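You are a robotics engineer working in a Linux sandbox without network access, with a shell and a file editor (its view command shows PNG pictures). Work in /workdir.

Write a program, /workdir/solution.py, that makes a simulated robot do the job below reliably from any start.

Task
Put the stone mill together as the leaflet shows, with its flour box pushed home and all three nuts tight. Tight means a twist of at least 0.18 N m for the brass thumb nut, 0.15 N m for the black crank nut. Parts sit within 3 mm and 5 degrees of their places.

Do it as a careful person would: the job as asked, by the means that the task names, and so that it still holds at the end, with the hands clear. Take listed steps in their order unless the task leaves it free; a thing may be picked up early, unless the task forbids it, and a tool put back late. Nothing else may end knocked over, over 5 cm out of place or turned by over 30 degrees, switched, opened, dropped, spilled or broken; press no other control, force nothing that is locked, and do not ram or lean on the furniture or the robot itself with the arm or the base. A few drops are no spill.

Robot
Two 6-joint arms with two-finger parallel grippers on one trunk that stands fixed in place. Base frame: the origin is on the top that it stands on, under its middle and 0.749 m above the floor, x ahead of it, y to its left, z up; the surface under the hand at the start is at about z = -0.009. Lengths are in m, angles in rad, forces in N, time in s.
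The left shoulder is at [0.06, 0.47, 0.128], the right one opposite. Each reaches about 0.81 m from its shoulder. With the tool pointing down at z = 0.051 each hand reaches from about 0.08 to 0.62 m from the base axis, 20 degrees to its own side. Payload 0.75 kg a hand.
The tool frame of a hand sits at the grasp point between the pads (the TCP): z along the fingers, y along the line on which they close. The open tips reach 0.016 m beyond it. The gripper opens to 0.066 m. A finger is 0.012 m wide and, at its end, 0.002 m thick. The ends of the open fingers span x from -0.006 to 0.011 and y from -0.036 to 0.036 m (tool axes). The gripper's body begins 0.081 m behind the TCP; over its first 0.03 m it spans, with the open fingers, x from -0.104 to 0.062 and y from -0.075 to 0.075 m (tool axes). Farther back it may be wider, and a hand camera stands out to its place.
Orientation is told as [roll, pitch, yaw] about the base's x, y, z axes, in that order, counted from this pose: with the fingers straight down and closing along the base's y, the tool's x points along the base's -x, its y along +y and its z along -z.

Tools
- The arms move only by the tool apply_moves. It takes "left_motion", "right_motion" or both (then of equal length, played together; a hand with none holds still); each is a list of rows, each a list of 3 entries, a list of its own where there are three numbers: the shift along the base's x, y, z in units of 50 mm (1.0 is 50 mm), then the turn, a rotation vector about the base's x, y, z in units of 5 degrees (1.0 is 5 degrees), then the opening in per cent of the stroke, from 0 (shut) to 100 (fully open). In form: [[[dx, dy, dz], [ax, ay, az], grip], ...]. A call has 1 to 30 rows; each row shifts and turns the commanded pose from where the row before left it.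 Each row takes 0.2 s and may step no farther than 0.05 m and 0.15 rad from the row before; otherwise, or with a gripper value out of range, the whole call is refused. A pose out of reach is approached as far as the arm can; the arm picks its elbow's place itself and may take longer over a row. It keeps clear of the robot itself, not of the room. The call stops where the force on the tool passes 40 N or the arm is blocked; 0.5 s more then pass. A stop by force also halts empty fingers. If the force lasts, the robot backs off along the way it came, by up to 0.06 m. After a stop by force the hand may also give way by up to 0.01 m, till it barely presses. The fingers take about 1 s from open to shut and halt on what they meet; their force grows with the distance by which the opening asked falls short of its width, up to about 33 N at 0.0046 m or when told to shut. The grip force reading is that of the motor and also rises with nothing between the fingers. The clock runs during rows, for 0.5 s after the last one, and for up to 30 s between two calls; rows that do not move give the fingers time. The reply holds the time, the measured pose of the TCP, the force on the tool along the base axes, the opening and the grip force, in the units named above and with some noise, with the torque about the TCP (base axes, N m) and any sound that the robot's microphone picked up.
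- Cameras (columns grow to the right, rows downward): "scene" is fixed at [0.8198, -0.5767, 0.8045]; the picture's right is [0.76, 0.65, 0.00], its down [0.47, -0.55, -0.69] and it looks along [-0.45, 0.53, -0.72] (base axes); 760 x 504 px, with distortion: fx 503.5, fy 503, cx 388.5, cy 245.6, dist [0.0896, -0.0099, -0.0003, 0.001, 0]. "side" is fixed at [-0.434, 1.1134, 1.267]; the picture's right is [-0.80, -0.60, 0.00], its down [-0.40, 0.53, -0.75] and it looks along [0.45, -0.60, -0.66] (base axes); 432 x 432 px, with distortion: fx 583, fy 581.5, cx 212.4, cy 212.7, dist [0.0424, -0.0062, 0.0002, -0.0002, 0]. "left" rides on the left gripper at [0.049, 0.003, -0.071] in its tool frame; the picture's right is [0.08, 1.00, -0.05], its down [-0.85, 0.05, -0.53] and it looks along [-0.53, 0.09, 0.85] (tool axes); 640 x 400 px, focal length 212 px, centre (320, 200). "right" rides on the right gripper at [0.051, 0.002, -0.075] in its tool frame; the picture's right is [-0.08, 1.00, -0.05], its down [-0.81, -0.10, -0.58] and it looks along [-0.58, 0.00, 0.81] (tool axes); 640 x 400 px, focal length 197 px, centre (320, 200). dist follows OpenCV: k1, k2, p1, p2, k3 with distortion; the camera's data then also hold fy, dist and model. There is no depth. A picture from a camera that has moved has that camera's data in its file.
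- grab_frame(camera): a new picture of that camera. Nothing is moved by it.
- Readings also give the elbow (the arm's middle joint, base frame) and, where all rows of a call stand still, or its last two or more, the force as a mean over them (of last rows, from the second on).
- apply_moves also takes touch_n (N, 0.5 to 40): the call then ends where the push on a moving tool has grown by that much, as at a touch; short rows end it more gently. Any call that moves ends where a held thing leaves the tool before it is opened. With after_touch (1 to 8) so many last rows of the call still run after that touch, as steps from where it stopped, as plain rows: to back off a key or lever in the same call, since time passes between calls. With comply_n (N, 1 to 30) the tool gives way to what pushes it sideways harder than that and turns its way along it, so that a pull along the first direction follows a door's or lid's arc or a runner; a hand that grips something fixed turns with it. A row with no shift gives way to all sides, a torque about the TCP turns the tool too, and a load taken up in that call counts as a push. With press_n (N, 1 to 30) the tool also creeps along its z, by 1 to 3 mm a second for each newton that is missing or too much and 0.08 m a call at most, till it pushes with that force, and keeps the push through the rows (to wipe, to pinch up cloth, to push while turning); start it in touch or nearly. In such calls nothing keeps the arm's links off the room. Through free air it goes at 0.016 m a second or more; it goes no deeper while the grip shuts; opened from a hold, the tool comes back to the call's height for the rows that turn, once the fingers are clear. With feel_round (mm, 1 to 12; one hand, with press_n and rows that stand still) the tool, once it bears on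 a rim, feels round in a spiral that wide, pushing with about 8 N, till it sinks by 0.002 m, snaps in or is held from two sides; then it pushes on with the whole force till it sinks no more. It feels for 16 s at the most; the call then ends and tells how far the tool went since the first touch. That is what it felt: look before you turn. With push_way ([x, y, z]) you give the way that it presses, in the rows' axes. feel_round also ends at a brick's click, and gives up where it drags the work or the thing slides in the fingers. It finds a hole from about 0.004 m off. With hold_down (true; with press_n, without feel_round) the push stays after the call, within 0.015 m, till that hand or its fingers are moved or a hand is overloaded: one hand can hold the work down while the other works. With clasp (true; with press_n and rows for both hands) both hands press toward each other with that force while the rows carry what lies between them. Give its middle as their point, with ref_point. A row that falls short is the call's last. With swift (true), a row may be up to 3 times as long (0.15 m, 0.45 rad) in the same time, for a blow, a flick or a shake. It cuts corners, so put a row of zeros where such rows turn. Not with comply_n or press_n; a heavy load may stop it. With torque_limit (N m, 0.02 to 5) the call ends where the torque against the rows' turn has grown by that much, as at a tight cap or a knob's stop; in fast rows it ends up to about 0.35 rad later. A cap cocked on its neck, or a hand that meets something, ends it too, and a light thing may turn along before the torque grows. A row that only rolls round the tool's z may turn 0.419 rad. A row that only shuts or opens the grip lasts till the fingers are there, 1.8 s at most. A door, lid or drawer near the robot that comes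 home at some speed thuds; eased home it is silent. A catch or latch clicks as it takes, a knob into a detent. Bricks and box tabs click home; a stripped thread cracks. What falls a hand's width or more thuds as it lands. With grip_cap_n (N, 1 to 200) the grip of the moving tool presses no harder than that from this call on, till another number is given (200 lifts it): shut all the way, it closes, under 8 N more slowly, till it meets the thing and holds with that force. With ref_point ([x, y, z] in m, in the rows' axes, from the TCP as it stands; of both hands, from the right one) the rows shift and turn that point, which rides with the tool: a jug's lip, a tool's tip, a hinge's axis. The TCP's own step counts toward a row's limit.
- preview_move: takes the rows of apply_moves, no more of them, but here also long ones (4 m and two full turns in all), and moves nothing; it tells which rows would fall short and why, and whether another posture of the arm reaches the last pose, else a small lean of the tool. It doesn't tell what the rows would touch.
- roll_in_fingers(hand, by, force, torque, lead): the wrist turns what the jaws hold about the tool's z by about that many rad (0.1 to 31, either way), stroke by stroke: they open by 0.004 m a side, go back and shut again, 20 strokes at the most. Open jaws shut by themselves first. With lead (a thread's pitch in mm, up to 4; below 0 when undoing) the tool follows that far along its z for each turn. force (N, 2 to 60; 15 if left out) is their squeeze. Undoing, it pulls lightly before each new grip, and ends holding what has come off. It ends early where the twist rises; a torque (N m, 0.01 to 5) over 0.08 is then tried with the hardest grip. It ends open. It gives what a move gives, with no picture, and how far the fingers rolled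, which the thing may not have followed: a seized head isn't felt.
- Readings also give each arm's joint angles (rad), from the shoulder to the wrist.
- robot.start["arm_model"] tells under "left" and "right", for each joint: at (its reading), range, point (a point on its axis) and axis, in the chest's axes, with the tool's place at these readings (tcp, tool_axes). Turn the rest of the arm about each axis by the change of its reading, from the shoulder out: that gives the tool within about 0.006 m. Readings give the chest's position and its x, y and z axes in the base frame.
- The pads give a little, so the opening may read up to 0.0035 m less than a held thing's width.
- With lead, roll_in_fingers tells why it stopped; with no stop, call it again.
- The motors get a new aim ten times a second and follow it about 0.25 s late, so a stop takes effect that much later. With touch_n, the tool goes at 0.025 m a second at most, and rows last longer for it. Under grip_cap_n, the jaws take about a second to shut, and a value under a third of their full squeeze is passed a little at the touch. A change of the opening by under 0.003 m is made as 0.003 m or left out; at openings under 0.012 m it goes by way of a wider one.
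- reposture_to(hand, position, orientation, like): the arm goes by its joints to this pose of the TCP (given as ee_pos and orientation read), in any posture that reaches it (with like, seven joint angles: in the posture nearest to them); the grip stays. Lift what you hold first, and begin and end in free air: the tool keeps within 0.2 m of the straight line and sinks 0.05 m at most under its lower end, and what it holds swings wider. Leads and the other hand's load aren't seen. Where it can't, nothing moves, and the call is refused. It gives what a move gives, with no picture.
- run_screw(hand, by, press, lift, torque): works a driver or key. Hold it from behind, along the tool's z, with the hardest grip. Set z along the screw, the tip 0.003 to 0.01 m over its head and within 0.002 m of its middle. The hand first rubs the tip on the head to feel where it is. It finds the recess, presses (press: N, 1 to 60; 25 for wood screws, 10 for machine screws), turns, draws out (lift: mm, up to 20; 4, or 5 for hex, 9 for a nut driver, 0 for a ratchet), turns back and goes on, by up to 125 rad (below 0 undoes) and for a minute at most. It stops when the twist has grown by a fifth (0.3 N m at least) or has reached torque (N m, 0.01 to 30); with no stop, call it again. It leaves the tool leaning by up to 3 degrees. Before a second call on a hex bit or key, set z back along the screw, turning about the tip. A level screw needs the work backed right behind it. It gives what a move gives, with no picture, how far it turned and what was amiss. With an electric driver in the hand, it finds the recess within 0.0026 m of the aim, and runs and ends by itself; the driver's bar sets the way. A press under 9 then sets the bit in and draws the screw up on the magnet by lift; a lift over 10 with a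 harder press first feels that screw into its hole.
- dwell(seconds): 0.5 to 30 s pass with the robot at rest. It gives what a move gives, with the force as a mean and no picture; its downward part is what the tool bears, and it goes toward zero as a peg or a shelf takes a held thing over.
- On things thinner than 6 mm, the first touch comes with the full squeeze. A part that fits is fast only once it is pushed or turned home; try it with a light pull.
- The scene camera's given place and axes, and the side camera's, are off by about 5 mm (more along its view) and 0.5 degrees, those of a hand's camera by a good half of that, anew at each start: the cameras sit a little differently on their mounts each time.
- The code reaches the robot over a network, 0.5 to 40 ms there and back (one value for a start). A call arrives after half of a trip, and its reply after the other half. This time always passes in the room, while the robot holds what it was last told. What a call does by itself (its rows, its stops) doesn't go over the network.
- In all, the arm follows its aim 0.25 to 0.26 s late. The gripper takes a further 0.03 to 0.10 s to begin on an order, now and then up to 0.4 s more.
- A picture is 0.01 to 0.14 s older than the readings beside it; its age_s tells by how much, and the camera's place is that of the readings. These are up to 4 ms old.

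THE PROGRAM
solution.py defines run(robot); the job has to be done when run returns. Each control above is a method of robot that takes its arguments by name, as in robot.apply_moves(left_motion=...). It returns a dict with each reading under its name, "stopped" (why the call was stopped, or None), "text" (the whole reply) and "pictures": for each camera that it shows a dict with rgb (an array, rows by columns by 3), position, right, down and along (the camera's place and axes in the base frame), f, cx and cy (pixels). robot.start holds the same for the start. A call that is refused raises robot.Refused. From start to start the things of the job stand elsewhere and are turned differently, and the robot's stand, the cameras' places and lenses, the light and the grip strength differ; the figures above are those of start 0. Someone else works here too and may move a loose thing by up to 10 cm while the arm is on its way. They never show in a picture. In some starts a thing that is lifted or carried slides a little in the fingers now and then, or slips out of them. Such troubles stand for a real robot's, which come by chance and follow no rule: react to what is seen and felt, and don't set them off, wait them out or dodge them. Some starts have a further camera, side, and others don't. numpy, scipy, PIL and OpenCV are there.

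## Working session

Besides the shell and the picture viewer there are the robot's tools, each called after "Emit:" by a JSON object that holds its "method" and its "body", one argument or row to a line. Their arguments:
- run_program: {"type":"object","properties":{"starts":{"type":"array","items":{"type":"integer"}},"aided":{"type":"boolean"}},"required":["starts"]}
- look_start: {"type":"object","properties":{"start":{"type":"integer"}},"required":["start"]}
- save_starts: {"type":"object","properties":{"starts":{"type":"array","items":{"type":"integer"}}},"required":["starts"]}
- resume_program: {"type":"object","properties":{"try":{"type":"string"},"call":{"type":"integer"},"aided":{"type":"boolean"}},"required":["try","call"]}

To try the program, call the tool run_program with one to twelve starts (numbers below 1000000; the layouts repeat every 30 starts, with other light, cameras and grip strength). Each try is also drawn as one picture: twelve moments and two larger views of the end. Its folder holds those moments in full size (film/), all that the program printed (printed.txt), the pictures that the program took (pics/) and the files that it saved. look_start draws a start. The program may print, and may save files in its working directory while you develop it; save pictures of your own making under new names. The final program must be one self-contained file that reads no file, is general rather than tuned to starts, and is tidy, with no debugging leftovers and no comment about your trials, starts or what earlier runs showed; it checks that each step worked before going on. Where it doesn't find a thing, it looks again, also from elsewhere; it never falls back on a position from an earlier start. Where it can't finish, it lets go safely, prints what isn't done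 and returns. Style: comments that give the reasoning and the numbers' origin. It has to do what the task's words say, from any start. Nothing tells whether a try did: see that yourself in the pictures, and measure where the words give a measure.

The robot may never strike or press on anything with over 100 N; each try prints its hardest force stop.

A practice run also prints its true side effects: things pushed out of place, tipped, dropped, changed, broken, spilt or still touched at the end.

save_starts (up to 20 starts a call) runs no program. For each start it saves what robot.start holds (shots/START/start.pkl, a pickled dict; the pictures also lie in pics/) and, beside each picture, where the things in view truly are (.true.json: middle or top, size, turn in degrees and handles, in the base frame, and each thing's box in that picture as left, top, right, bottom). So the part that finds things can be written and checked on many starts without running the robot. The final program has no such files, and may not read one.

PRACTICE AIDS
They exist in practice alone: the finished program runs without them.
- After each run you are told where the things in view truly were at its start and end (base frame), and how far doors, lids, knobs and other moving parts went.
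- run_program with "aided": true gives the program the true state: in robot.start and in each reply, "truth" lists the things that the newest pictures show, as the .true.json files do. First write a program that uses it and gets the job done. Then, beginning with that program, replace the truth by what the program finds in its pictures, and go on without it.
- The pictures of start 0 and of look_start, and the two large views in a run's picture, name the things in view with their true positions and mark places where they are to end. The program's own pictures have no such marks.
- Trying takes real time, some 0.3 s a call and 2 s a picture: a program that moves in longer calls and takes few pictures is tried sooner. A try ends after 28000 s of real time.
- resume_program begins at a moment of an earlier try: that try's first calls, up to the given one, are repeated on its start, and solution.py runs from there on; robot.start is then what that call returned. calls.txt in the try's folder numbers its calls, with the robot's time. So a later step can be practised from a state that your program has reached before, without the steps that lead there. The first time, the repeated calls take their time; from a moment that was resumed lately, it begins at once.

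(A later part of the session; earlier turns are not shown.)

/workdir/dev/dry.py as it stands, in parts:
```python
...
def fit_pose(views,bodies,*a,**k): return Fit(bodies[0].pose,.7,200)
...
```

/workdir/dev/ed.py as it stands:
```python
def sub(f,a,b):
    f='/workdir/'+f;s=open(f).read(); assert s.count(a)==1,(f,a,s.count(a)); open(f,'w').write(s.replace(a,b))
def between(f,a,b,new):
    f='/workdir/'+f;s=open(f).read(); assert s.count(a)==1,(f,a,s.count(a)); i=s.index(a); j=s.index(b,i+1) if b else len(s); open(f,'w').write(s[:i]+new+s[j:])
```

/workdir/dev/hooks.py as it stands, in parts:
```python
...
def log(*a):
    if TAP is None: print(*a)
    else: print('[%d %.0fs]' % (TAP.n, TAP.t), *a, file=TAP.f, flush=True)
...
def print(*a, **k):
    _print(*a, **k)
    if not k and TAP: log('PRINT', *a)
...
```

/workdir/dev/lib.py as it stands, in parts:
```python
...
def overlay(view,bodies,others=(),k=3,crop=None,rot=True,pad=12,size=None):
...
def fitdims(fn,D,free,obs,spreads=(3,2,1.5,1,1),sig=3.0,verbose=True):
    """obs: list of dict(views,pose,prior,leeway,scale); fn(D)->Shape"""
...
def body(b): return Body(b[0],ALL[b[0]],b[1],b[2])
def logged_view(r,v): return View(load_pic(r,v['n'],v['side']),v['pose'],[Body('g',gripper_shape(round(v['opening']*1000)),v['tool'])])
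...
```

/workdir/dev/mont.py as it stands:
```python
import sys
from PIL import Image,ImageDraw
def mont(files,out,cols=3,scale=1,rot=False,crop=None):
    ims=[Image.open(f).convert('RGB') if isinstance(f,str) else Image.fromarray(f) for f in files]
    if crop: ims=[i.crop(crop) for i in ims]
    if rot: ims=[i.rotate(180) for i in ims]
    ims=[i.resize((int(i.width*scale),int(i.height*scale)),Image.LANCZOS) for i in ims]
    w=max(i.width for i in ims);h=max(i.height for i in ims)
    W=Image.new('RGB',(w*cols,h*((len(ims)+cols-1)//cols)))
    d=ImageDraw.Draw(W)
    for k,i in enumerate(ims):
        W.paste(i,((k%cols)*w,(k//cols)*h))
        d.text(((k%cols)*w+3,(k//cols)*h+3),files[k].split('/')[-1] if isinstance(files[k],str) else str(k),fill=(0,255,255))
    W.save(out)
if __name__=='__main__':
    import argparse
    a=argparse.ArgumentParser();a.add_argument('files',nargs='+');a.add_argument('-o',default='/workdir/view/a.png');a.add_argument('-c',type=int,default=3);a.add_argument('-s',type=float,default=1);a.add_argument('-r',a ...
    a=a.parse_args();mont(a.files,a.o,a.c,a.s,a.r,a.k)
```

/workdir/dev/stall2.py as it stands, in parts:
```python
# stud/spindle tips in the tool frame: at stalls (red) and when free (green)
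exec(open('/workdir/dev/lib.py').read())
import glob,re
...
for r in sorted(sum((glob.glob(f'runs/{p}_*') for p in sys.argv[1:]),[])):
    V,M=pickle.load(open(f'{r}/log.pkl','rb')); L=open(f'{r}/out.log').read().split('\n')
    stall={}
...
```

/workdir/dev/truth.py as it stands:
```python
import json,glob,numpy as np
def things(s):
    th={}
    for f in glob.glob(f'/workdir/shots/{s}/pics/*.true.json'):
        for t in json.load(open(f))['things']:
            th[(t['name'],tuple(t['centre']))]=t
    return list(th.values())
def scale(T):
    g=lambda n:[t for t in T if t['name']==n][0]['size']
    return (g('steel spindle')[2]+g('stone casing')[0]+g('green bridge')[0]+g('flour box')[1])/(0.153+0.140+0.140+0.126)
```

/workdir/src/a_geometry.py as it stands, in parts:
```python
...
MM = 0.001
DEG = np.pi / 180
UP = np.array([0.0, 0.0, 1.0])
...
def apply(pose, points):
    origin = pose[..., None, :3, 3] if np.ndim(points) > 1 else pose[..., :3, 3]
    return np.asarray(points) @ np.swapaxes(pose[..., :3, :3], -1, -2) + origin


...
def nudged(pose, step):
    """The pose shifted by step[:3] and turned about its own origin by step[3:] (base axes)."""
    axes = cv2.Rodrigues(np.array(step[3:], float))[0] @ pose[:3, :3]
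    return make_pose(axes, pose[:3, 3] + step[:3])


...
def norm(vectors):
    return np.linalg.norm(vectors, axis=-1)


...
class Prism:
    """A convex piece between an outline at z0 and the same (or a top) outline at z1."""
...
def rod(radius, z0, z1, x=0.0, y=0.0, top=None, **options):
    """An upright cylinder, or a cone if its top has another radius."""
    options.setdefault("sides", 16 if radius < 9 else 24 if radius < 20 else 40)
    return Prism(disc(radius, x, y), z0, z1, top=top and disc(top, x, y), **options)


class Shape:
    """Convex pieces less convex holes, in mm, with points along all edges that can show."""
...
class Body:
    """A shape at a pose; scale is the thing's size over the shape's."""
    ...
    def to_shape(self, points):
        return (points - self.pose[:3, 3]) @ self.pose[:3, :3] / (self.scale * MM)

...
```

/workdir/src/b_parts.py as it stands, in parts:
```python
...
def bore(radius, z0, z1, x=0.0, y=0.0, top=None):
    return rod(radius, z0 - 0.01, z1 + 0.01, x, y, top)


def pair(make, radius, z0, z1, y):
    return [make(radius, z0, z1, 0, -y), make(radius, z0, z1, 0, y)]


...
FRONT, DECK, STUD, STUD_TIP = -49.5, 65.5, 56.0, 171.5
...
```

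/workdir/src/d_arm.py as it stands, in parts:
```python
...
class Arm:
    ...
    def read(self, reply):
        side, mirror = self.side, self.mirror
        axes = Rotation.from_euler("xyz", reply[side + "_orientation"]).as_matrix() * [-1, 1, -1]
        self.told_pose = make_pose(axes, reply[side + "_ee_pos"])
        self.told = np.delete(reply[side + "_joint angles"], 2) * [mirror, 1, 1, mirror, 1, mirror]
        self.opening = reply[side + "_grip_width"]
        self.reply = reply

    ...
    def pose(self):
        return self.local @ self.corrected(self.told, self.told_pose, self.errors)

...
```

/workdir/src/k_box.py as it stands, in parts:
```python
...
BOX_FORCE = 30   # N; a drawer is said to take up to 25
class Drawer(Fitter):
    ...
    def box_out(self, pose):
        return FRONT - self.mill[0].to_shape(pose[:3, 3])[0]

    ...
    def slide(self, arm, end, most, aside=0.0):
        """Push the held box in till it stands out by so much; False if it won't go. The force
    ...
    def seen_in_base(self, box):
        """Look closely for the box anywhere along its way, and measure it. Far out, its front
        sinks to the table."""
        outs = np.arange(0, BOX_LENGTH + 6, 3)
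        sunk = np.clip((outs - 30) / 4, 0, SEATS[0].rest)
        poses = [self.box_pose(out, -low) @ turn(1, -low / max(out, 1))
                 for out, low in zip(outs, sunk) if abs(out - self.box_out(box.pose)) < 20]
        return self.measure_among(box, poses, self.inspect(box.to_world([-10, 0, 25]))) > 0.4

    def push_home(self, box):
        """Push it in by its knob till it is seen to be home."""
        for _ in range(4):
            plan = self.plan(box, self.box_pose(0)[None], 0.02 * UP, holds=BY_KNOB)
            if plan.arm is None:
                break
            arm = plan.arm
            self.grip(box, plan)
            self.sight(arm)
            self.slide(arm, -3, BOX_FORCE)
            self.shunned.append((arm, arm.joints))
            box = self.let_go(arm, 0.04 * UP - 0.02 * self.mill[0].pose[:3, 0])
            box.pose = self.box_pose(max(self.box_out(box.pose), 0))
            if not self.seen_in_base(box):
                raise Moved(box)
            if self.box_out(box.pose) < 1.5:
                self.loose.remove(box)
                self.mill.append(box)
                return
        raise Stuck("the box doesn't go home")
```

```bash
cd /workdir && python - <<'EOF'
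exec(open('/workdir/dev/ed.py').read())
sub('src/k_box.py','self.mill[0].to_shape(pose[:3, 3])[0]','self.mill[0].to_shape(apply(pose, 0.02 * UP))[0]')
sub('src/k_box.py','''            self.slide(arm, -3, BOX_FORCE)
''','''            self.slide(arm, -15, BOX_FORCE)  # wrist and pads give by up to 10 mm unnoticed
''')
sub('src/k_box.py','[-10, 0, 25]))) > 0.4','[-10, 0, 25]))) > 0.3')
EOF
cat > dev/refit.py <<'EOF'
exec(open('/workdir/dev/lib.py').read())
import glob,re
from mont import mont
FN=dict(bush=(lambda D:Shape([rod(D['r'],D['b'],D['c']),rod(D['r'],D['c'],D['h'],top=D['t']),rod(D['f'],0,D['b'],top=D['r'],sides=24)],[bore(D['i'],3,D['d']),bore(D['i'],D['d'],D['h'],top=D['o'])]),dict(r=10,c=22.1,h=24,t=9.2,i=5.2,d=22.4,o=6.8,f=9.3,b=1.),'c t i d o f b'),
 pillar=(lambda D:Shape([rod(D['r'],D['b'],D['c']),rod(D['r'],D['c'],D['h'],top=D['t']),rod(D['f'],0,D['b'],top=D['r'],sides=24)],[bore(D['i'],0,D['h'])]),dict(r=10,c=43,h=44,t=9.3,i=5.1,f=9.3,b=1.),'r c t i f b'),
 bridge=(lambda D:Shape([Prism([(0,-STUD,D['e']),(0,0,D['m']),(0,STUD,D['e']),(0,0,D['m'])],D['b'],D['h'])],[bore(D['i'],0,D['h']),*pair(bore,D['j'],0,D['h'],STUD)]),dict(e=11.8,m=14,h=10,i=5.75,j=4.85,b=0),'e m i j b h'))
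ims=[]
for name in sys.argv[1:]:
    fn,D,free=FN[name];obs=[]
    for r in sorted(glob.glob('runs/023_*')+glob.glob('runs/027_*')):
        V,M=pickle.load(open(f'{r}/log.pkl','rb')); V={v['n']:v for v in V}; k=0
        for l in open(f'{r}/out.log'):
            if f' spot {name} sup' in l and float(l.split('sup')[1].split()[0])>.55 and k<4:
                v=V[int(l[1:].split()[0])]; w=logged_view(r[5:],v); b=min((body(b) for b in v['loose'] if b[0]==name),key=lambda b:norm(b.middle-v['tool'][:3,3])); k+=1
                P=nudged(b.pose,np.array(l.split('[')[2].split(']')[0].split(),float)*np.repeat([MM,DEG],3)); Q=P.copy(); Q[2,3]=v['mill'][0][1][2,3]
                if abs(P[2,3]-Q[2,3])<.008: obs.append(dict(views=[w],pose=P,prior=Q,leeway=[.005,.005,.0004,.003,.003,.1],scale=b.scale))
    print(name,len(obs)); D=fitdims(fn,D,free.split(),obs,spreads=(3,2,2,1.5,1,1,.8),sig=1.)
    z=[(fit_pose(o['views'],[Body('x',fn(D),o['pose'],o['scale'])],[.005,.005,.002,.003,.003,.1],prior=o['prior']).pose-o['prior'])[2,3]*1000 for o in obs]; print('  z',np.median(z),np.std(z))
    for o in obs[1::len(obs)//4][:4]: ims.append(overlay(o['views'][0],[Body('f',fn(D),o['pose'],o['scale'])],crop='auto',size=300,pad=5))
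mont(ims,'view/a.png',4)
EOF
sed -n 98,102p dev/lib.py; cd /workdir && PYTHONPATH=dev python dev/refit.py bush pillar bridge
```

```text
def load_pic(run,n,cam):
    calls=[int(l.split()[0]) for l in open(f'{run}/calls.txt') if 'grab' in l]
    fs=sorted([x for x in glob.glob(f'{run}/pics/*.png') if '/000_' not in x],key=lambda x:int(x.split('/')[-1].split('_')[0]))
    f=fs[calls.index(n)-len(calls)];assert cam in f.split('/')[-1],(f,cam)
    p=json.load(open(f[:-3]+'json'));p['rgb']=np.array(Image.open(f).convert('RGB'));return pTraceback (most recent call last):
  File "/workdir/dev/refit.py", line 1, in <module>
    exec(open('/workdir/dev/lib.py').read())
    ~~~~^^^^^^^^^^^^^^^^^^^^^^^^^^^^^^^^^^^^
  File "<string>", line 3, in <module>
  File "/workdir/src/a_geometry.py", line 5, in <module>
    import cv2
ModuleNotFoundError: No module named 'cv2'
```

```bash
cd /workdir && wc -l src/*.py dev/*.py && cat src/a_geometry.py src/b_parts.py
```

```text
   237 src/a_geometry.py
   142 src/b_parts.py
   242 src/c_vision.py
   340 src/d_arm.py
   197 src/e_bench.py
   156 src/f_mill.py
   201 src/g_survey.py
   156 src/h_plans.py
   153 src/i_hands.py
   161 src/j_fit.py
    88 src/k_box.py
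   137 src/l_nuts.py
   199 src/m_job.py
    23 dev/closeups.py
    24 dev/cover.py
    22 dev/cover2.py
    42 dev/det.py
     8 dev/det2.py
     7 dev/det3.py
    37 dev/dry.py
     9 dev/dry2.py
     4 dev/dry3.py
     4 dev/ed.py
    31 dev/errmodel.py
    21 dev/errmodel2.py
     8 dev/far.py
    19 dev/fitbase.py
    23 dev/fitbase2.py
    25 dev/fitbase3.py
    24 dev/fitfing.py
    22 dev/fitparts.py
    20 dev/grip.py
    27 dev/head0.py
   192 dev/hooks.py
    25 dev/kin.py
     5 dev/leadplot.py
   145 dev/lib.py
     9 dev/mem.py
    21 dev/mock.py
    18 dev/mont.py
    21 dev/pics.py
    27 dev/plantest.py
    12 dev/play.py
    12 dev/play2.py
    20 dev/refit.py
    50 dev/shapes.py
    16 dev/spottest.py
    13 dev/stall.py
    35 dev/stall2.py
    21 dev/stats.py
    14 dev/stiff.py
     9 dev/stroketest.py
    10 dev/stuck.py
     9 dev/t.py
    10 dev/tab.py
    10 dev/truth.py
    18 dev/x_box.py
    40 dev/x_bush.py
    36 dev/x_job.py
    11 dev/x_noise.py
    16 dev/x_one.py
    17 dev/x_survey.py
    41 dev/x_two.py
    35 dev/x_views.py
  3727 total
import contextlib
import functools
import itertools

import cv2
import numpy as np
from scipy import ndimage
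from scipy.optimize import least_squares, linear_sum_assignment
from scipy.sparse.csgraph import dijkstra
from scipy.spatial.transform import Rotation

MM = 0.001
DEG = np.pi / 180
UP = np.array([0.0, 0.0, 1.0])


# ======================================================================================
# Poses (4 x 4 matrices) and solids
# ======================================================================================

def make_pose(axes, origin):
    """This and the next four also work on stacks of poses."""
    pose = np.zeros(np.broadcast_shapes(np.shape(axes)[:-2], np.shape(origin)[:-1]) + (4, 4))
    pose[..., :3, :3], pose[..., :3, 3], pose[..., 3, 3] = axes, origin, 1
    return pose


def shift(x=0.0, y=0.0, z=0.0):
    return make_pose(np.eye(3), np.stack(np.broadcast_arrays(x, y, z), -1))


def turn(axis, angle):
    """Rotation about the x (0), y (1) or z (2) axis."""
    i, j = (axis + 1) % 3, (axis + 2) % 3
    pose = np.tile(np.eye(4), np.shape(angle) + (1, 1))
    pose[..., i, i] = pose[..., j, j] = np.cos(angle)
    pose[..., j, i], pose[..., i, j] = np.sin(angle), -np.sin(angle)
    return pose


def inverse(pose):
    axes = np.swapaxes(pose[..., :3, :3], -1, -2)
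    return make_pose(axes, -(axes @ pose[..., :3, 3:])[..., 0])


def apply(pose, points):
    origin = pose[..., None, :3, 3] if np.ndim(points) > 1 else pose[..., :3, 3]
    return np.asarray(points) @ np.swapaxes(pose[..., :3, :3], -1, -2) + origin


def combinations(*choices):
    """Flat arrays that hold every combination of the choices."""
    return [values.ravel() for values in np.meshgrid(*choices, indexing="ij")]


def nudged(pose, step):
    """The pose shifted by step[:3] and turned about its own origin by step[3:] (base axes)."""
    axes = cv2.Rodrigues(np.array(step[3:], float))[0] @ pose[:3, :3]
    return make_pose(axes, pose[:3, 3] + step[:3])


def step_between(start, end):
    """The step for which nudged(start, step) is end."""
    rotation = Rotation.from_matrix(end[:3, :3] @ start[:3, :3].T).as_rotvec()
    return np.r_[end[:3, 3] - start[:3, 3], rotation]


def heading(pose):
    return np.arctan2(pose[..., 1, 0] - pose[..., 0, 1], pose[..., 0, 0] + pose[..., 1, 1])


def lean(pose):
    return np.arccos(np.clip(pose[..., 2, 2], -1, 1))


def wrap(angle, period=2 * np.pi):
    return (angle + period / 2) % period - period / 2


def norm(vectors):
    return np.linalg.norm(vectors, axis=-1)


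def unit(vectors):
    return vectors / np.maximum(norm(vectors), 1e-12)[..., None]


def outline(circles, sides):
    """Corners of the convex outline round circles (x, y, r), listed anticlockwise."""
    circles = np.array(circles, float)
    if len(circles) == 1:
        arcs = [np.arange(sides) * 2 * np.pi / sides]
    else:
        gap = np.roll(circles, -1, 0) - circles
        leave = np.arctan2(gap[:, 1], gap[:, 0]) - np.arccos(-gap[:, 2] / norm(gap[:, :2]))
        spans = (leave - np.roll(leave, 1)) % (2 * np.pi)
        arcs = [np.linspace(end - span, end, 2 + int(span * sides / 7) if r else 1)
                for end, span, r in zip(leave, spans, circles[:, 2])]
    return np.vstack([[x, y] + r * np.c_[np.cos(a), np.sin(a)]
                      for (x, y, r), a in zip(circles, arcs)])


def disc(radius, x=0.0, y=0.0):
    return [(x, y, radius)]


def oblong(x0, x1, y0, y1, r=0.0):
    return [(x1 - r, y0 + r, r), (x1 - r, y1 - r, r), (x0 + r, y1 - r, r), (x0 + r, y0 + r, r)]


def square(half, r=0.0):
    return oblong(-half, half, -half, half, r)


class Prism:
    """A convex piece between an outline at z0 and the same (or a top) outline at z1."""

    def __init__(self, circles, z0, z1, top=None, sides=24, frame=np.eye(4)):
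        low, high = outline(circles, sides), outline(top or circles, sides)
        n = len(low)
        self.corners = apply(frame, np.r_[np.c_[low, [z0] * n], np.c_[high, [z1] * n]])
        low, high = self.corners[:n], self.corners[n:]
        walls = unit(np.cross(np.roll(low, -1, 0) - low, high - low))
        self.normals = np.vstack([walls, -frame[:3, 2], frame[:3, 2]])
        self.offsets = np.sum(self.normals * np.vstack([low, low[0], high[0]]), 1)
        self.middle = self.corners.mean(0)
        self.radius = norm(self.corners - self.middle).max()
        i, j = np.arange(n), (np.arange(n) + 1) % n
        # One row an edge: its two corners, then its two faces.
        self.edges = np.vstack([np.c_[i, j, i, [n] * n], np.c_[i + n, j + n, i, [n + 1] * n],
                                np.c_[j, j + n, i, j]])

    def distance(self, points):
        """Below 0 inside. Outside: to the farthest face's plane, then along it to the face."""
        heights = points @ self.normals.T - self.offsets
        face, height = heights.argmax(-1), heights.max(-1)
        cosines = self.normals @ self.normals.T
        sines = np.sqrt(np.maximum(1 - cosines ** 2, 1e-4))
        aside = ((heights - height[..., None] * cosines[face]) / sines[face]).max(-1)
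        return np.where(height > 0, np.hypot(height, aside), height)

    def crossing(self, eye, rays):
        """Where the rays enter and leave the piece, as shares of their length."""
        slope = rays @ self.normals.T
        share = (self.offsets - self.normals @ eye) / np.where(slope == 0, 1e-12, slope)
        return (np.where(slope < 0, share, 0).max(1).clip(0, None),
                np.where(slope >= 0, share, 1).min(1).clip(None, 1))


def rod(radius, z0, z1, x=0.0, y=0.0, top=None, **options):
    """An upright cylinder, or a cone if its top has another radius."""
    options.setdefault("sides", 16 if radius < 9 else 24 if radius < 20 else 40)
    return Prism(disc(radius, x, y), z0, z1, top=top and disc(top, x, y), **options)


class Shape:
    """Convex pieces less convex holes, in mm, with points along all edges that can show."""

    def __init__(self, pieces, holes=(), spacing=1.0):
        self.pieces, self.holes = list(pieces), list(holes)
        self.corners = np.vstack([piece.corners for piece in self.pieces])
        self.low, self.high = self.corners.min(0), self.corners.max(0)
        self.middle = (self.low + self.high) / 2
        self.radius = norm(self.corners - self.middle).max()
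        rows = []
        for prism in self.pieces + self.holes:
            a, b = prism.corners[prism.edges[:, 0]], prism.corners[prism.edges[:, 1]]
            count = np.ceil(norm(b - a) / spacing).astype(int).clip(1, None)
            k = np.repeat(np.arange(len(a)), count)
            share = np.concatenate([(np.arange(c) + 0.5) / c for c in count])[:, None]
            rows.append(np.hstack([a[k] + share * (b - a)[k], (b - a)[k] / count[k, None],
                                   prism.normals[prism.edges[k, 2]],
                                   prism.normals[prism.edges[k, 3]]]))
        rows = np.vstack(rows)
        rows = rows[np.abs(self.distance(rows[:, :3])) < 0.05]
        # A small ring round an edge lies half inside the solid where the surface is smooth;
        # such an edge shows only as an outline. Clearly more or less than half is a crease.
        across = np.cross(unit(rows[:, 3:6]), rows[:, 6:9])
        inside = sum(self.distance(rows[:, :3] + 0.3 * (np.cos(a) * across
                                                        + np.sin(a) * rows[:, 6:9])) < 0
                     for a in (np.arange(12) + 0.5) * np.pi / 6)
        keep = (inside > 0) & (inside < 12)
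        self.points, self.tangents, self.face_a, self.face_b = np.hsplit(rows[keep], 4)
        self.crease = np.abs(inside[keep] - 6) >= 2

    def distance(self, points):
        distance = np.min([piece.distance(points) for piece in self.pieces], 0)
        for hole in self.holes:
            distance = np.maximum(distance, -hole.distance(points))
        return distance

    def hides(self, eye, points):
        """Which points have more than 0.7 mm of this solid between them and the eye."""
        rays = points - eye
        hidden = np.zeros(len(points), bool)
        for piece in self.pieces:
            near = np.flatnonzero(~hidden & (norm(np.cross(unit(rays), piece.middle - eye))
                                             < piece.radius))
            enter, leave = piece.crossing(eye, rays[near])
            near, enter, leave = (values[leave > enter] for values in (near, enter, leave))
            if len(near):
                solid = leave - enter
                for hole in self.holes:
                    start, end = hole.crossing(eye, rays[near])
                    solid -= (np.minimum(end, leave) - np.maximum(start, enter)).clip(0, None)
                hidden[near] = solid * norm(rays[near]) > 0.7
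        return hidden


class Body:
    """A shape at a pose; scale is the thing's size over the shape's."""

    def __init__(self, name, shape, pose, scale=1.0):
        self.name, self.shape, self.pose, self.scale = name, shape, pose, scale

    def at(self, pose):
        return Body(self.name, self.shape, pose, self.scale)

    def to_world(self, points):
        return apply(self.pose, np.asarray(points) * self.scale * MM)

    def to_shape(self, points):
        return (points - self.pose[:3, 3]) @ self.pose[:3, :3] / (self.scale * MM)

    @property
    def middle(self):
        return self.to_world(self.shape.middle)

    @property
    def radius(self):
        return self.shape.radius * self.scale * MM

    def distance(self, points):
        return self.shape.distance(self.to_shape(points)) * self.scale * MM

    def hides(self, eye, points):
        return self.shape.hides(self.to_shape(eye), self.to_shape(points))


# ======================================================================================
# The mill's parts and the leaflet's order
# ======================================================================================
# Sizes are in mm, measured by fitting these solids to close pictures. A mill is some percent
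# larger or smaller as a whole; that scale is measured on its base.

MAST = Shape([rod(52, -10, 25), rod(25, 25, 900)], spacing=100)
ARM_FOOT = Shape([Prism(oblong(-180, 100, -100, 100), -10, 12), rod(70, 12, 75), rod(55, 75, 165)], spacing=100)
LEAFLET = Shape([Prism(oblong(-210, 210, -96, 96), 0, 265, top=oblong(-210, 210, 48, 96))],
                spacing=20)  # with its stand
SHEET_FRAME = shift(0, -95, 1.4) @ turn(0, 61.1 * DEG)
SHEET = Shape([Prism(oblong(-210, 210, 0, 300), -2, 0, frame=SHEET_FRAME)], spacing=4)


def bore(radius, z0, z1, x=0.0, y=0.0, top=None):
    return rod(radius, z0 - 0.01, z1 + 0.01, x, y, top)


def pair(make, radius, z0, z1, y):
    return [make(radius, z0, z1, 0, -y), make(radius, z0, z1, 0, y)]


# The mill's frame: under the middle of the base, the studs along y, the box's opening at -x.
FRONT, DECK, STUD, STUD_TIP = -49.5, 65.5, 56.0, 171.5
BASE = Shape([Prism(oblong(-52.2, 57.1, -76.1, 76.1, 4.5), 49.7, DECK, sides=12),
              Prism(oblong(-55.2, 59.9, -100, 100, 8.3), 0, 7.5, sides=16),
              Prism(oblong(FRONT, 54.8, -73.9, 73.9), 7.5, 49.7),
              *pair(rod, 3.95, DECK, 169.5, STUD), *pair(rod, 3.1, 169.5, STUD_TIP, STUD),
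              *pair(rod, 2.65, DECK, DECK + 7, 20.1)],
             [bore(10.3, DECK - 12, DECK), Prism(oblong(FRONT - 0.01, 46, -41.5, 41.5), 7.5, 49.7)],
             spacing=1.5)
KNOB = shift(z=22) @ turn(1, -np.pi / 2)
SHAPES = {
    "box": Shape([Prism(oblong(0, 92, -40, 40), 0, 38.5), Prism(oblong(-8, 0, -47, 47), 0, 40),
                  rod(3, 8, 20, frame=KNOB), rod(8.7, 20, 30.3, frame=KNOB)],
                 [Prism(oblong(4.2, 87.8, -35.8, 35.8), 4.8, 38.51)], spacing=1.5),
    "bush": Shape([rod(10, 0, 22.1), rod(10, 22.1, 24, top=9.2)],
                  [bore(5.2, 3, 22.4), bore(5.2, 22.4, 24, top=6.8)]),
    "bed": Shape([rod(29, 0, 16)], [bore(10.55, 0, 16), *pair(bore, 3.25, 0, 16, 20)]),
    "spindle": Shape([rod(4.9, 0, 22), Prism(square(5.2), 22, 43), rod(4.9, 43, 129),
                      Prism(square(3.35), 129, 141), rod(2.8, 141, 148.4)], spacing=0.7),
    "runner": Shape([rod(29, 0, 19)],
                    [Prism(square(5.6), -0.01, 19.01), *pair(bore, 3.65, 0, 19, 13.5)]),
    "casing": Shape([rod(39.8, 0, 44), Prism([(0, -STUD, 12), (0, STUD, 12)], 0, 44)],
                    [bore(33.1, 0, 44), *pair(bore, 4.65, 0, 44, STUD)]),
    "hopper": Shape([rod(37.2, 7.5, 43, top=42), rod(30.1, 0, 7.5)],
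                    [bore(35.2, 21.3, 43, top=36.8), rod(16.9, 2.5, 21.3, top=35.2, sides=40),
                     rod(16.9, -0.01, 2.51, sides=40)]),
    "pillar": Shape([rod(10, 0, 44)], [bore(5.1, 0, 44)]),
    "bridge": Shape([Prism([(0, -STUD, 11.8), (0, 0, 14), (0, STUD, 11.8), (0, 0, 14)], 0, 10)],
                    [bore(5.75, 0, 10), *pair(bore, 4.85, 0, 10, STUD)]),
    "thumb nut": Shape([rod(12.7, 4, 15), rod(8.3, 0, 4)], [bore(4.2, 0, 15)]),
    "crank": Shape([Prism([(0, 0, 12), (78, 0, 9)], 0, 12), rod(5.85, 12, 31, 78, top=11.4, sides=24),
                    rod(11.4, 31, 46, 78, top=12), rod(12, 46, 52, 78, top=8)],
                   [Prism(square(3.7), -0.01, 12.01)]),
    "crank nut": Shape([rod(12.5, 3.5, 15), rod(12.5, 15, 18.5, top=11), rod(7.5, 0, 3.5)],
                       [bore(3.2, 0, 12)]),
    "block": Shape([Prism(square(30, 4), 0, 26, sides=12)], [bore(5.6, 4, 26)], spacing=1.5),
}
# How many equal looks a part has in a full turn; 24 stands for round.
LOOKS = {"box": 1, "crank": 1, "bed": 2, "casing": 2, "bridge": 2, "runner": 2, "spindle": 4,
         "block": 4, "bush": 24, "hopper": 24, "pillar": 24, "thumb nut": 24, "crank nut": 24}
MATERIALS = {"pillar": 1, "crank nut": 1, "bridge": 2, "bed": 3, "runner": 3, "spindle": 3}
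STONES = ("bed", "runner")
TURNING = ("spindle", "runner", "crank", "crank nut")
# How else than upright a part can come to lie after a fall, where that makes a difference.
SIDE, HEAD = turn(1, 90 * DEG), turn(1, 180 * DEG)
TOPPLED = {"bush": [SIDE, HEAD], "thumb nut": [SIDE, HEAD], "crank nut": [SIDE, HEAD],
           "pillar": [SIDE], "spindle": [SIDE], "hopper": [turn(1, 82 * DEG), HEAD],
           "crank": [turn(0, 88 * DEG), turn(0, -88 * DEG)]}


def laid_down(name, scale, axes=np.eye(4)):
    """A part that is turned like axes and lies on z = 0 with its middle over the origin."""
    part = Body(name, SHAPES[name], axes, scale)
    lowest = part.to_world(part.shape.corners)[:, 2].min()
    return part.at(shift(*-part.middle[:2], -lowest) @ axes)


def ways_to_lie(name, scale):
    upright = [] if name == "spindle" else [np.eye(4)]  # it stands only in its block
    return [laid_down(name, scale, axes) for axes in upright + TOPPLED.get(name, [])]


class Hold:
    """A way to hold a part: the pads' middle, the width between them, the turns of all that
    about an upright axis (at 0 the fingers close along the part's y), the leans of the wall
    held, and what it costs where the part hangs less steadily from it."""

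    def __init__(self, point, width, turns=range(0, 180, 15), slants=(0,), cost=0.0, axis=0.0):
        self.point, self.width, self.turns, self.slants = point, width, turns, slants
        self.cost, self.axis = cost, axis


RELAY_ONLY = 6  # the cost of a hold that is good enough only for shifting a part on the table
BY_KNOB = [Hold((-25, 0, 22), 17.4, [0], range(-45, 46, 15))]
BY_HANDLE = [Hold((0, 0, 39), 23.5, [-15, 0, 15], axis=78)]
HOLDS = {
    "box": [Hold((0, 1.9, 33), 12.2, [90]), Hold((0, -89.9, 32), 4.2, [90], cost=2),
            *(Hold((x, y, 32), 4.2, [0], cost=1) for x in (30, 50) for y in (-37.9, 37.9))],
    "bush": [Hold((0, 0, 19), 20), Hold((0, 0, 10), 20, cost=RELAY_ONLY)],
    "bed": [Hold((0, 0, 9), 58)],
    "spindle": [Hold((0, 0, 115), 9.8)],
    "runner": [Hold((0, 0, 11), 58)],
    "casing": [Hold((0, 36.45, 39), 6.7, [90, 270]), Hold((51, 0, 30), 24, [90, 270], cost=1),
               Hold((0, 36.45, 39), 6.7, [65, 115, 245, 295], cost=0.3)],
    "hopper": [Hold((0, 38.4, 33), 4.6, range(0, 360, 15), [-6]),
               Hold((0, 38.9, 39), 5, range(0, 360, 15), [-6], cost=0.5),
               Hold((0, 23.5, 1), 13.2, range(0, 360, 30), cost=RELAY_ONLY)],
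    "pillar": [Hold((0, 0, 35), 20)],
    "bridge": [Hold((0, 0, 7), 28, [90]), Hold((28, 0, 7), 25.8, [90, 270], cost=3)],
    "thumb nut": [Hold((0, 0, 10), 26)],
    "crank": [Hold((28, 0, 7.5), 22, [0]), Hold((0, 0, 39), 23.5, cost=RELAY_ONLY, axis=78)],
    "crank nut": [Hold((0, 0, 11), 25)],
}


class Seat:
    """A part's place in the mill's frame. Its gates are the heights at which its foot meets
    something that it has to slide over or into; those above the studs are on the spindle."""

    def __init__(self, name, place, gates, yaw=0.0):
        self.name, self.place, self.gates, self.yaw = name, place, gates, yaw
        self.screwed = name.endswith("nut")
        self.rest = gates[0] if self.screwed else place[2]  # where it comes to lie by itself


FOOT = 56.5  # of the spindle
SPINDLE_TIP = FOOT + 148.4
SEATS = [Seat("box", (FRONT, 0, 7.5), []), Seat("bush", (0, 0, DECK - 12), [DECK]),
         Seat("bed", (0, 0, DECK), [DECK + 12, DECK + 8]), Seat("spindle", (0, 0, FOOT), [DECK + 12]),
         Seat("runner", (0, 0, DECK + 16), [SPINDLE_TIP, FOOT + 141, FOOT + 129, FOOT + 43]),
         Seat("casing", (0, 0, DECK), [STUD_TIP, 158, DECK + 35]),
         Seat("hopper", (0, 0, DECK + 36.5), [DECK + 44]),
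         *(Seat("pillar", (0, y, DECK + 44), [STUD_TIP]) for y in (-STUD, STUD)),
         Seat("bridge", (0, 0, DECK + 88), [SPINDLE_TIP, FOOT + 141, FOOT + 129, STUD_TIP]),
         *(Seat("thumb nut", (0, y, DECK + 98), [STUD_TIP]) for y in (-STUD, STUD)),
         Seat("crank", (0, 0, FOOT + 129), [SPINDLE_TIP, FOOT + 141], -np.pi / 2),
         Seat("crank nut", (0, 0, FOOT + 141), [SPINDLE_TIP])]
LANE = Shape([Prism(oblong(FRONT - 150, FRONT, -58, 58), 0, 60)], spacing=100)
```

```bash
cd /workdir && cat src/c_vision.py
```

```text
# ======================================================================================
# Pictures, and fitting a solid's edges to them
# ======================================================================================

def ramp(values, low, high):
    return np.clip((values - low) / (high - low), 0, 1)


def blur(image, spread):
    return cv2.GaussianBlur(np.float32(image), (0, 0), spread)


class View:
    """A picture with its camera; blockers are solids known to stand in the way."""

    def __init__(self, picture, pose=None, blockers=()):
        self.picture = picture
        axes = np.c_[picture["right"], picture["down"], picture["along"]]
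        told = make_pose(Rotation.from_matrix(axes).as_matrix(), picture["position"])
        self.pose = told if pose is None else pose
        self.focal = np.array([picture["f"], picture.get("fy", picture["f"])])
        self.centre = np.array([picture["cx"], picture["cy"]]) - 0.5  # to array indices
        self.lens = picture.get("dist", (0, 0))[:2]
        self.size = np.array(picture["rgb"].shape[1::-1])
        self.blockers = list(blockers)

    @property
    def eye(self):
        return self.pose[:3, 3]

    @property
    @functools.lru_cache(6)  # a few at a time: they are large
    def smooth(self):
        return blur(self.picture["rgb"], 0.6)

    def project(self, points):
        local = (points - self.eye) @ self.pose[:3, :3]
        flat = local[..., :2] / np.maximum(local[..., 2:], 1e-4)
        r2 = np.sum(flat ** 2, -1, keepdims=True).clip(0, 2)
        return flat * (1 + self.lens[0] * r2 + self.lens[1] * r2 ** 2) * self.focal + self.centre

    def rays(self, pixels):
        flat = bent = (pixels - self.centre) / self.focal
        for _ in range(4):
            r2 = np.sum(flat ** 2, -1, keepdims=True)
            flat = bent / (1 + self.lens[0] * r2 + self.lens[1] * r2 ** 2)
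        return unit(np.concatenate([flat, np.ones_like(flat[..., :1])], -1)) @ self.pose[:3, :3].T

    def sample(self, pixels, image=None):
        pixels = np.asarray(pixels, np.float32)
        image = self.smooth if image is None else image
        grid = pixels.reshape(len(pixels), -1, 2)
        values = cv2.remap(image, grid, None, cv2.INTER_LINEAR, borderMode=cv2.BORDER_REPLICATE)
        return values.reshape(pixels.shape[:-1] + image.shape[2:])

    def shows(self, points, others=()):
        pixels = self.project(points)
        shown = np.all((pixels > 3) & (pixels < self.size - 4), 1)
        for body in self.blockers + list(others):
            aside = norm(np.cross(unit(points - self.eye), body.middle - self.eye))
            near = shown & (aside < body.radius)
            if near.any():
                shown[near] = ~body.hides(self.eye, points[near])
        return shown

    def edges(self, body, others=(), gap=2.0):
        """Points and directions (base frame) of the body's visible edges, some pixels apart."""
        shape = body.shape
        sight = body.to_shape(self.eye) - shape.points
        rim = np.sum(shape.face_a * sight, 1) * np.sum(shape.face_b * sight, 1) < 0
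        points = body.to_world(shape.points[shape.crease | rim])
        along = shape.tangents[shape.crease | rim] @ body.pose[:3, :3].T * body.scale * MM
        length = norm(self.project(points + along) - self.project(points)).clip(0, gap)
        keep = np.diff(np.floor(np.cumsum(length) / gap), prepend=0) > 0
        keep[keep] = self.shows(points[keep], [body, *others])
        return points[keep], unit(along[keep])

    def gradients(self):
        """The strength and the direction of the edge at each pixel, both from 0 to 255."""
        gx, gy = (cv2.Sobel(self.smooth, cv2.CV_32F, i, 1 - i, scale=1 / 8) for i in (1, 0))
        xx, xy, yy, light = (cv2.transform(colours, np.ones((1, 3)))
                             for colours in (gx * gx, gx * gy, gy * gy, self.smooth))
        return (np.uint8(255 * edge_strength(np.sqrt(xx + yy), light / 3)),
                np.uint8(cv2.phase(xx - yy, 2 * xy) * 255 / (2 * np.pi)))

    @property
    @functools.lru_cache(8)
    def edge_maps(self):
        """How clear an edge of each of 12 directions lies within 2 px of each pixel."""
        strength, direction = self.gradients
        shares = np.cos(2 * np.pi * (np.arange(0.5, 256) / 255 - np.arange(12)[:, None] / 12))
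        maps = (cv2.multiply(strength, cv2.LUT(direction, share), scale=1 / 255)
                for share in np.uint8(255 * shares.clip(0) ** 4))
        return np.array([cv2.blur(cv2.dilate(edges, None), (3, 3)) for edges in maps])

    def edge_cells(self, points, along):
        """The nearest pixel and the direction's number for points on edges."""
        pixels = self.project(points)
        du, dv = np.moveaxis(self.project(points + 1e-4 * along) - pixels, -1, 0)
        return np.round(pixels).astype(int), np.round(np.arctan2(du, -dv) * 12 / np.pi).astype(int) % 12

    def move_scores(self, points, along, moves):
        """The mean edge map under the points, for each of many small moves of them."""
        pixels, bins = self.edge_cells(apply(moves, points), along @ inverse(moves)[:, :3, :3])
        u, v = np.moveaxis(pixels.clip(0, self.size - 1), -1, 0)
        return self.edge_maps[bins, v, u].sum(-1) / (255 * max(len(points), 1))

    def shift_scores(self, points, along, reach):
        """The mean edge map under the points, for every shift of the picture up to reach."""
        pixels, bins = self.edge_cells(points, along)
        scores = np.zeros((2 * reach + 1,) * 2, np.float32)
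        for (u, v), k in zip(pixels - reach, bins):
            patch = self.edge_maps[k][max(v, 0):v + 2 * reach + 1, max(u, 0):u + 2 * reach + 1]
            scores[max(-v, 0):, max(-u, 0):][:patch.shape[0], :patch.shape[1]] += patch
        return scores / (255 * max(len(points), 1))

    def contrast(self, points, along, reach):
        """The change of colour across edges, every half pixel out to reach on both sides."""
        pixels = self.project(points)
        lengthwise = unit(self.project(points + 1e-4 * along) - pixels)
        across = lengthwise[:, ::-1] * [1, -1]
        offsets = np.arange(-2 * reach - 2, 2 * reach + 3) / 2
        line = pixels[:, None] + offsets[:, None] * across[:, None]
        colour = sum(self.sample(line + k * lengthwise[:, None]) for k in (-1, 0, 1)) / 3
        change = norm(colour[:, 2:] - colour[:, :-2])
        return offsets[1:-1], across, change, colour[:, 1:-1].mean(2)


def edge_strength(change, brightness):
    """0 to 1; a step of about 5 % of the local brightness a pixel counts half."""
    return change ** 2 / (change ** 2 + (3 + 0.06 * brightness) ** 2)


def match_edges(view, points, along, spread):
    """For each edge point: pixels to the likeliest edge in the picture, its weight, and how
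    that distance changes as the point moves."""
    offsets, across, change, brightness = view.contrast(points, along, int(2.5 * spread) + 4)
    before, here, after = change[:, 6:-8], change[:, 7:-7], change[:, 8:-6]
    # Sharpened pictures ring beside a strong edge; such side peaks aren't edges.
    strongest = ndimage.maximum_filter1d(change, 9, axis=1)[:, 7:-7]
    peak = (here >= before) & (here > after) & (here > 0.45 * strongest)
    place = offsets[7:-7] + 0.25 * (before - after) / np.minimum(before + after - 2 * here, -1e-6)
    # A true edge has a calm side; a stone's speckles have none.
    unrest = ndimage.uniform_filter1d(change, 7, axis=1)
    clear = (here - 1.2 * np.minimum(unrest[:, :-14], unrest[:, 14:])).clip(0)
    weight = peak * edge_strength(clear, brightness[:, 7:-7]) * np.exp(-0.5 * (place / spread) ** 2)
    best = np.arange(len(points)), weight.argmax(1)
    pixels = view.project(points)
    slope = np.stack([np.sum((view.project(points + 1e-5 * axis) - pixels) * across, 1) / 1e-5
                      for axis in np.eye(3)], 1)
    return np.where(weight[best] > 0, place[best], 0), weight[best], slope


class Fit:
    """A fitted pose, the share of the edges that the pictures bear out, and the pictures'
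    information (inverse covariance) on a step of that pose."""

    def __init__(self, pose, support=0.0, count=0, information=np.zeros((6, 6))):
        self.pose, self.support, self.count, self.information = pose, support, count, information


def fit_pose(views, bodies, leeway, others=(), spreads=(3, 2, 1.3, 0.8), prior=None, pivot=None):
    """Move bodies (as one) till their edges lie on the pictures'. leeway is the standard
    deviation of three shifts, and of three turns about the pivot, from the first one's prior."""
    start = pose = bodies[0].pose
    prior = start if prior is None else prior
    freedoms = np.eye(6)
    if pivot is not None:
        freedoms[:3, 3:] = np.cross(prior[:3, 3] - pivot, np.eye(3)).T
    stiffness = freedoms.T @ np.diag(1 / np.maximum(leeway, 1e-6) ** 2) @ freedoms
    for k, spread in enumerate(spreads):
        if k in (0, len(spreads) - 2):  # what is visible changes little on the way
            moved = [body.at(pose @ inverse(start) @ body.pose) for body in bodies]
            seen = []
            for view in views:
                found = [view.edges(body, [*others, *(b for b in moved if b is not body)])
                         for body in moved]
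                points, along = (np.vstack(part) for part in zip(*found))
                if len(points):
                    seen.append((view, apply(inverse(pose), points), along @ pose[:3, :3]))
            if sum(len(points) for _, points, _ in seen) < 6:
                return Fit(start)
        for _ in range(3):
            rows = []
            for view, points, along in seen:
                arm = points @ pose[:3, :3].T
                miss, weight, slope = match_edges(view, arm + pose[:3, 3],
                                                  along @ pose[:3, :3].T, spread)
                rows.append(np.c_[miss, weight, slope, np.cross(arm, slope)])
            rows = np.vstack(rows)
            # Neighbouring points err together, so each counts as being good to 1.5 px only.
            weighted = rows[:, 2:] * rows[:, 1:2] / max(spread, 1.5) ** 2
            information = weighted.T @ rows[:, 2:]
            pull = weighted.T @ rows[:, 0] + stiffness @ step_between(pose, prior)
            pose = nudged(pose, np.linalg.solve(information + stiffness, pull))
    return Fit(pose, rows[:, 1].mean(), len(rows), information)


def search(views, body, poses, reach, slop=0.0, others=()):
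    """Slide the body from each pose over the table by up to reach. Gives (score, pose) for the
    best place of each, best first. Each picture may be off by slop, in m at the body."""
    steps = np.linspace(-reach, reach, 2 * int(reach / 0.001) + 1)
    moves = np.transpose(combinations(steps, steps, [0]))
    results = []
    for pose in poses:
        total, weights = np.zeros(len(moves)), 2.0  # a few points alone must not win
        for view in views:
            points, along = view.edges(body.at(pose), others, gap=3.5)
            if len(points) > 5:
                middle = points.mean(0)
                pixels = np.round(view.project(middle + moves) - view.project(middle)).astype(int)
                play = int(slop * view.focal[0] / norm(middle - view.eye))
                span = min(np.abs(pixels).max() + play, 90)
                scores = ndimage.maximum_filter(view.shift_scores(points, along, span), 2 * play + 1)
                column, row = (pixels + span).clip(0, 2 * span).T
                total += np.sqrt(len(points)) * scores[row, column]
                weights += np.sqrt(len(points))
        results.append((total.max() / weights, shift(*moves[total.argmax()]) @ pose))
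    return sorted(results, key=lambda result: -result[0])


def sight_search(view, body, reach):
    """The body's pose that suits a picture whose camera may be turned by some degrees."""
    def swung(pose, step):
        return nudged(shift(*view.eye), step) @ shift(*-view.eye) @ pose

    best, sight = (0.0, body.pose), body.middle - view.eye
    for roll, zoom in itertools.product(np.arange(-6, 7, 2) * DEG, (-0.06, -0.02, 0.02, 0.06)):
        pose = swung(body.pose, np.r_[zoom * sight, roll * unit(sight)])
        for span in (reach, 8):
            points, along = view.edges(body.at(pose), gap=5)
            if len(points) < 20:
                break
            _, score, _, peak = cv2.minMaxLoc(view.shift_scores(points, along, span))
            seen = view.rays(view.project(points.mean(0)) + peak - span)
            pose = swung(pose, np.r_[0, 0, 0, np.cross(unit(points.mean(0) - view.eye), seen)])
        else:
            best = max(best, (score, pose), key=lambda result: result[0])
    return best[1]
```

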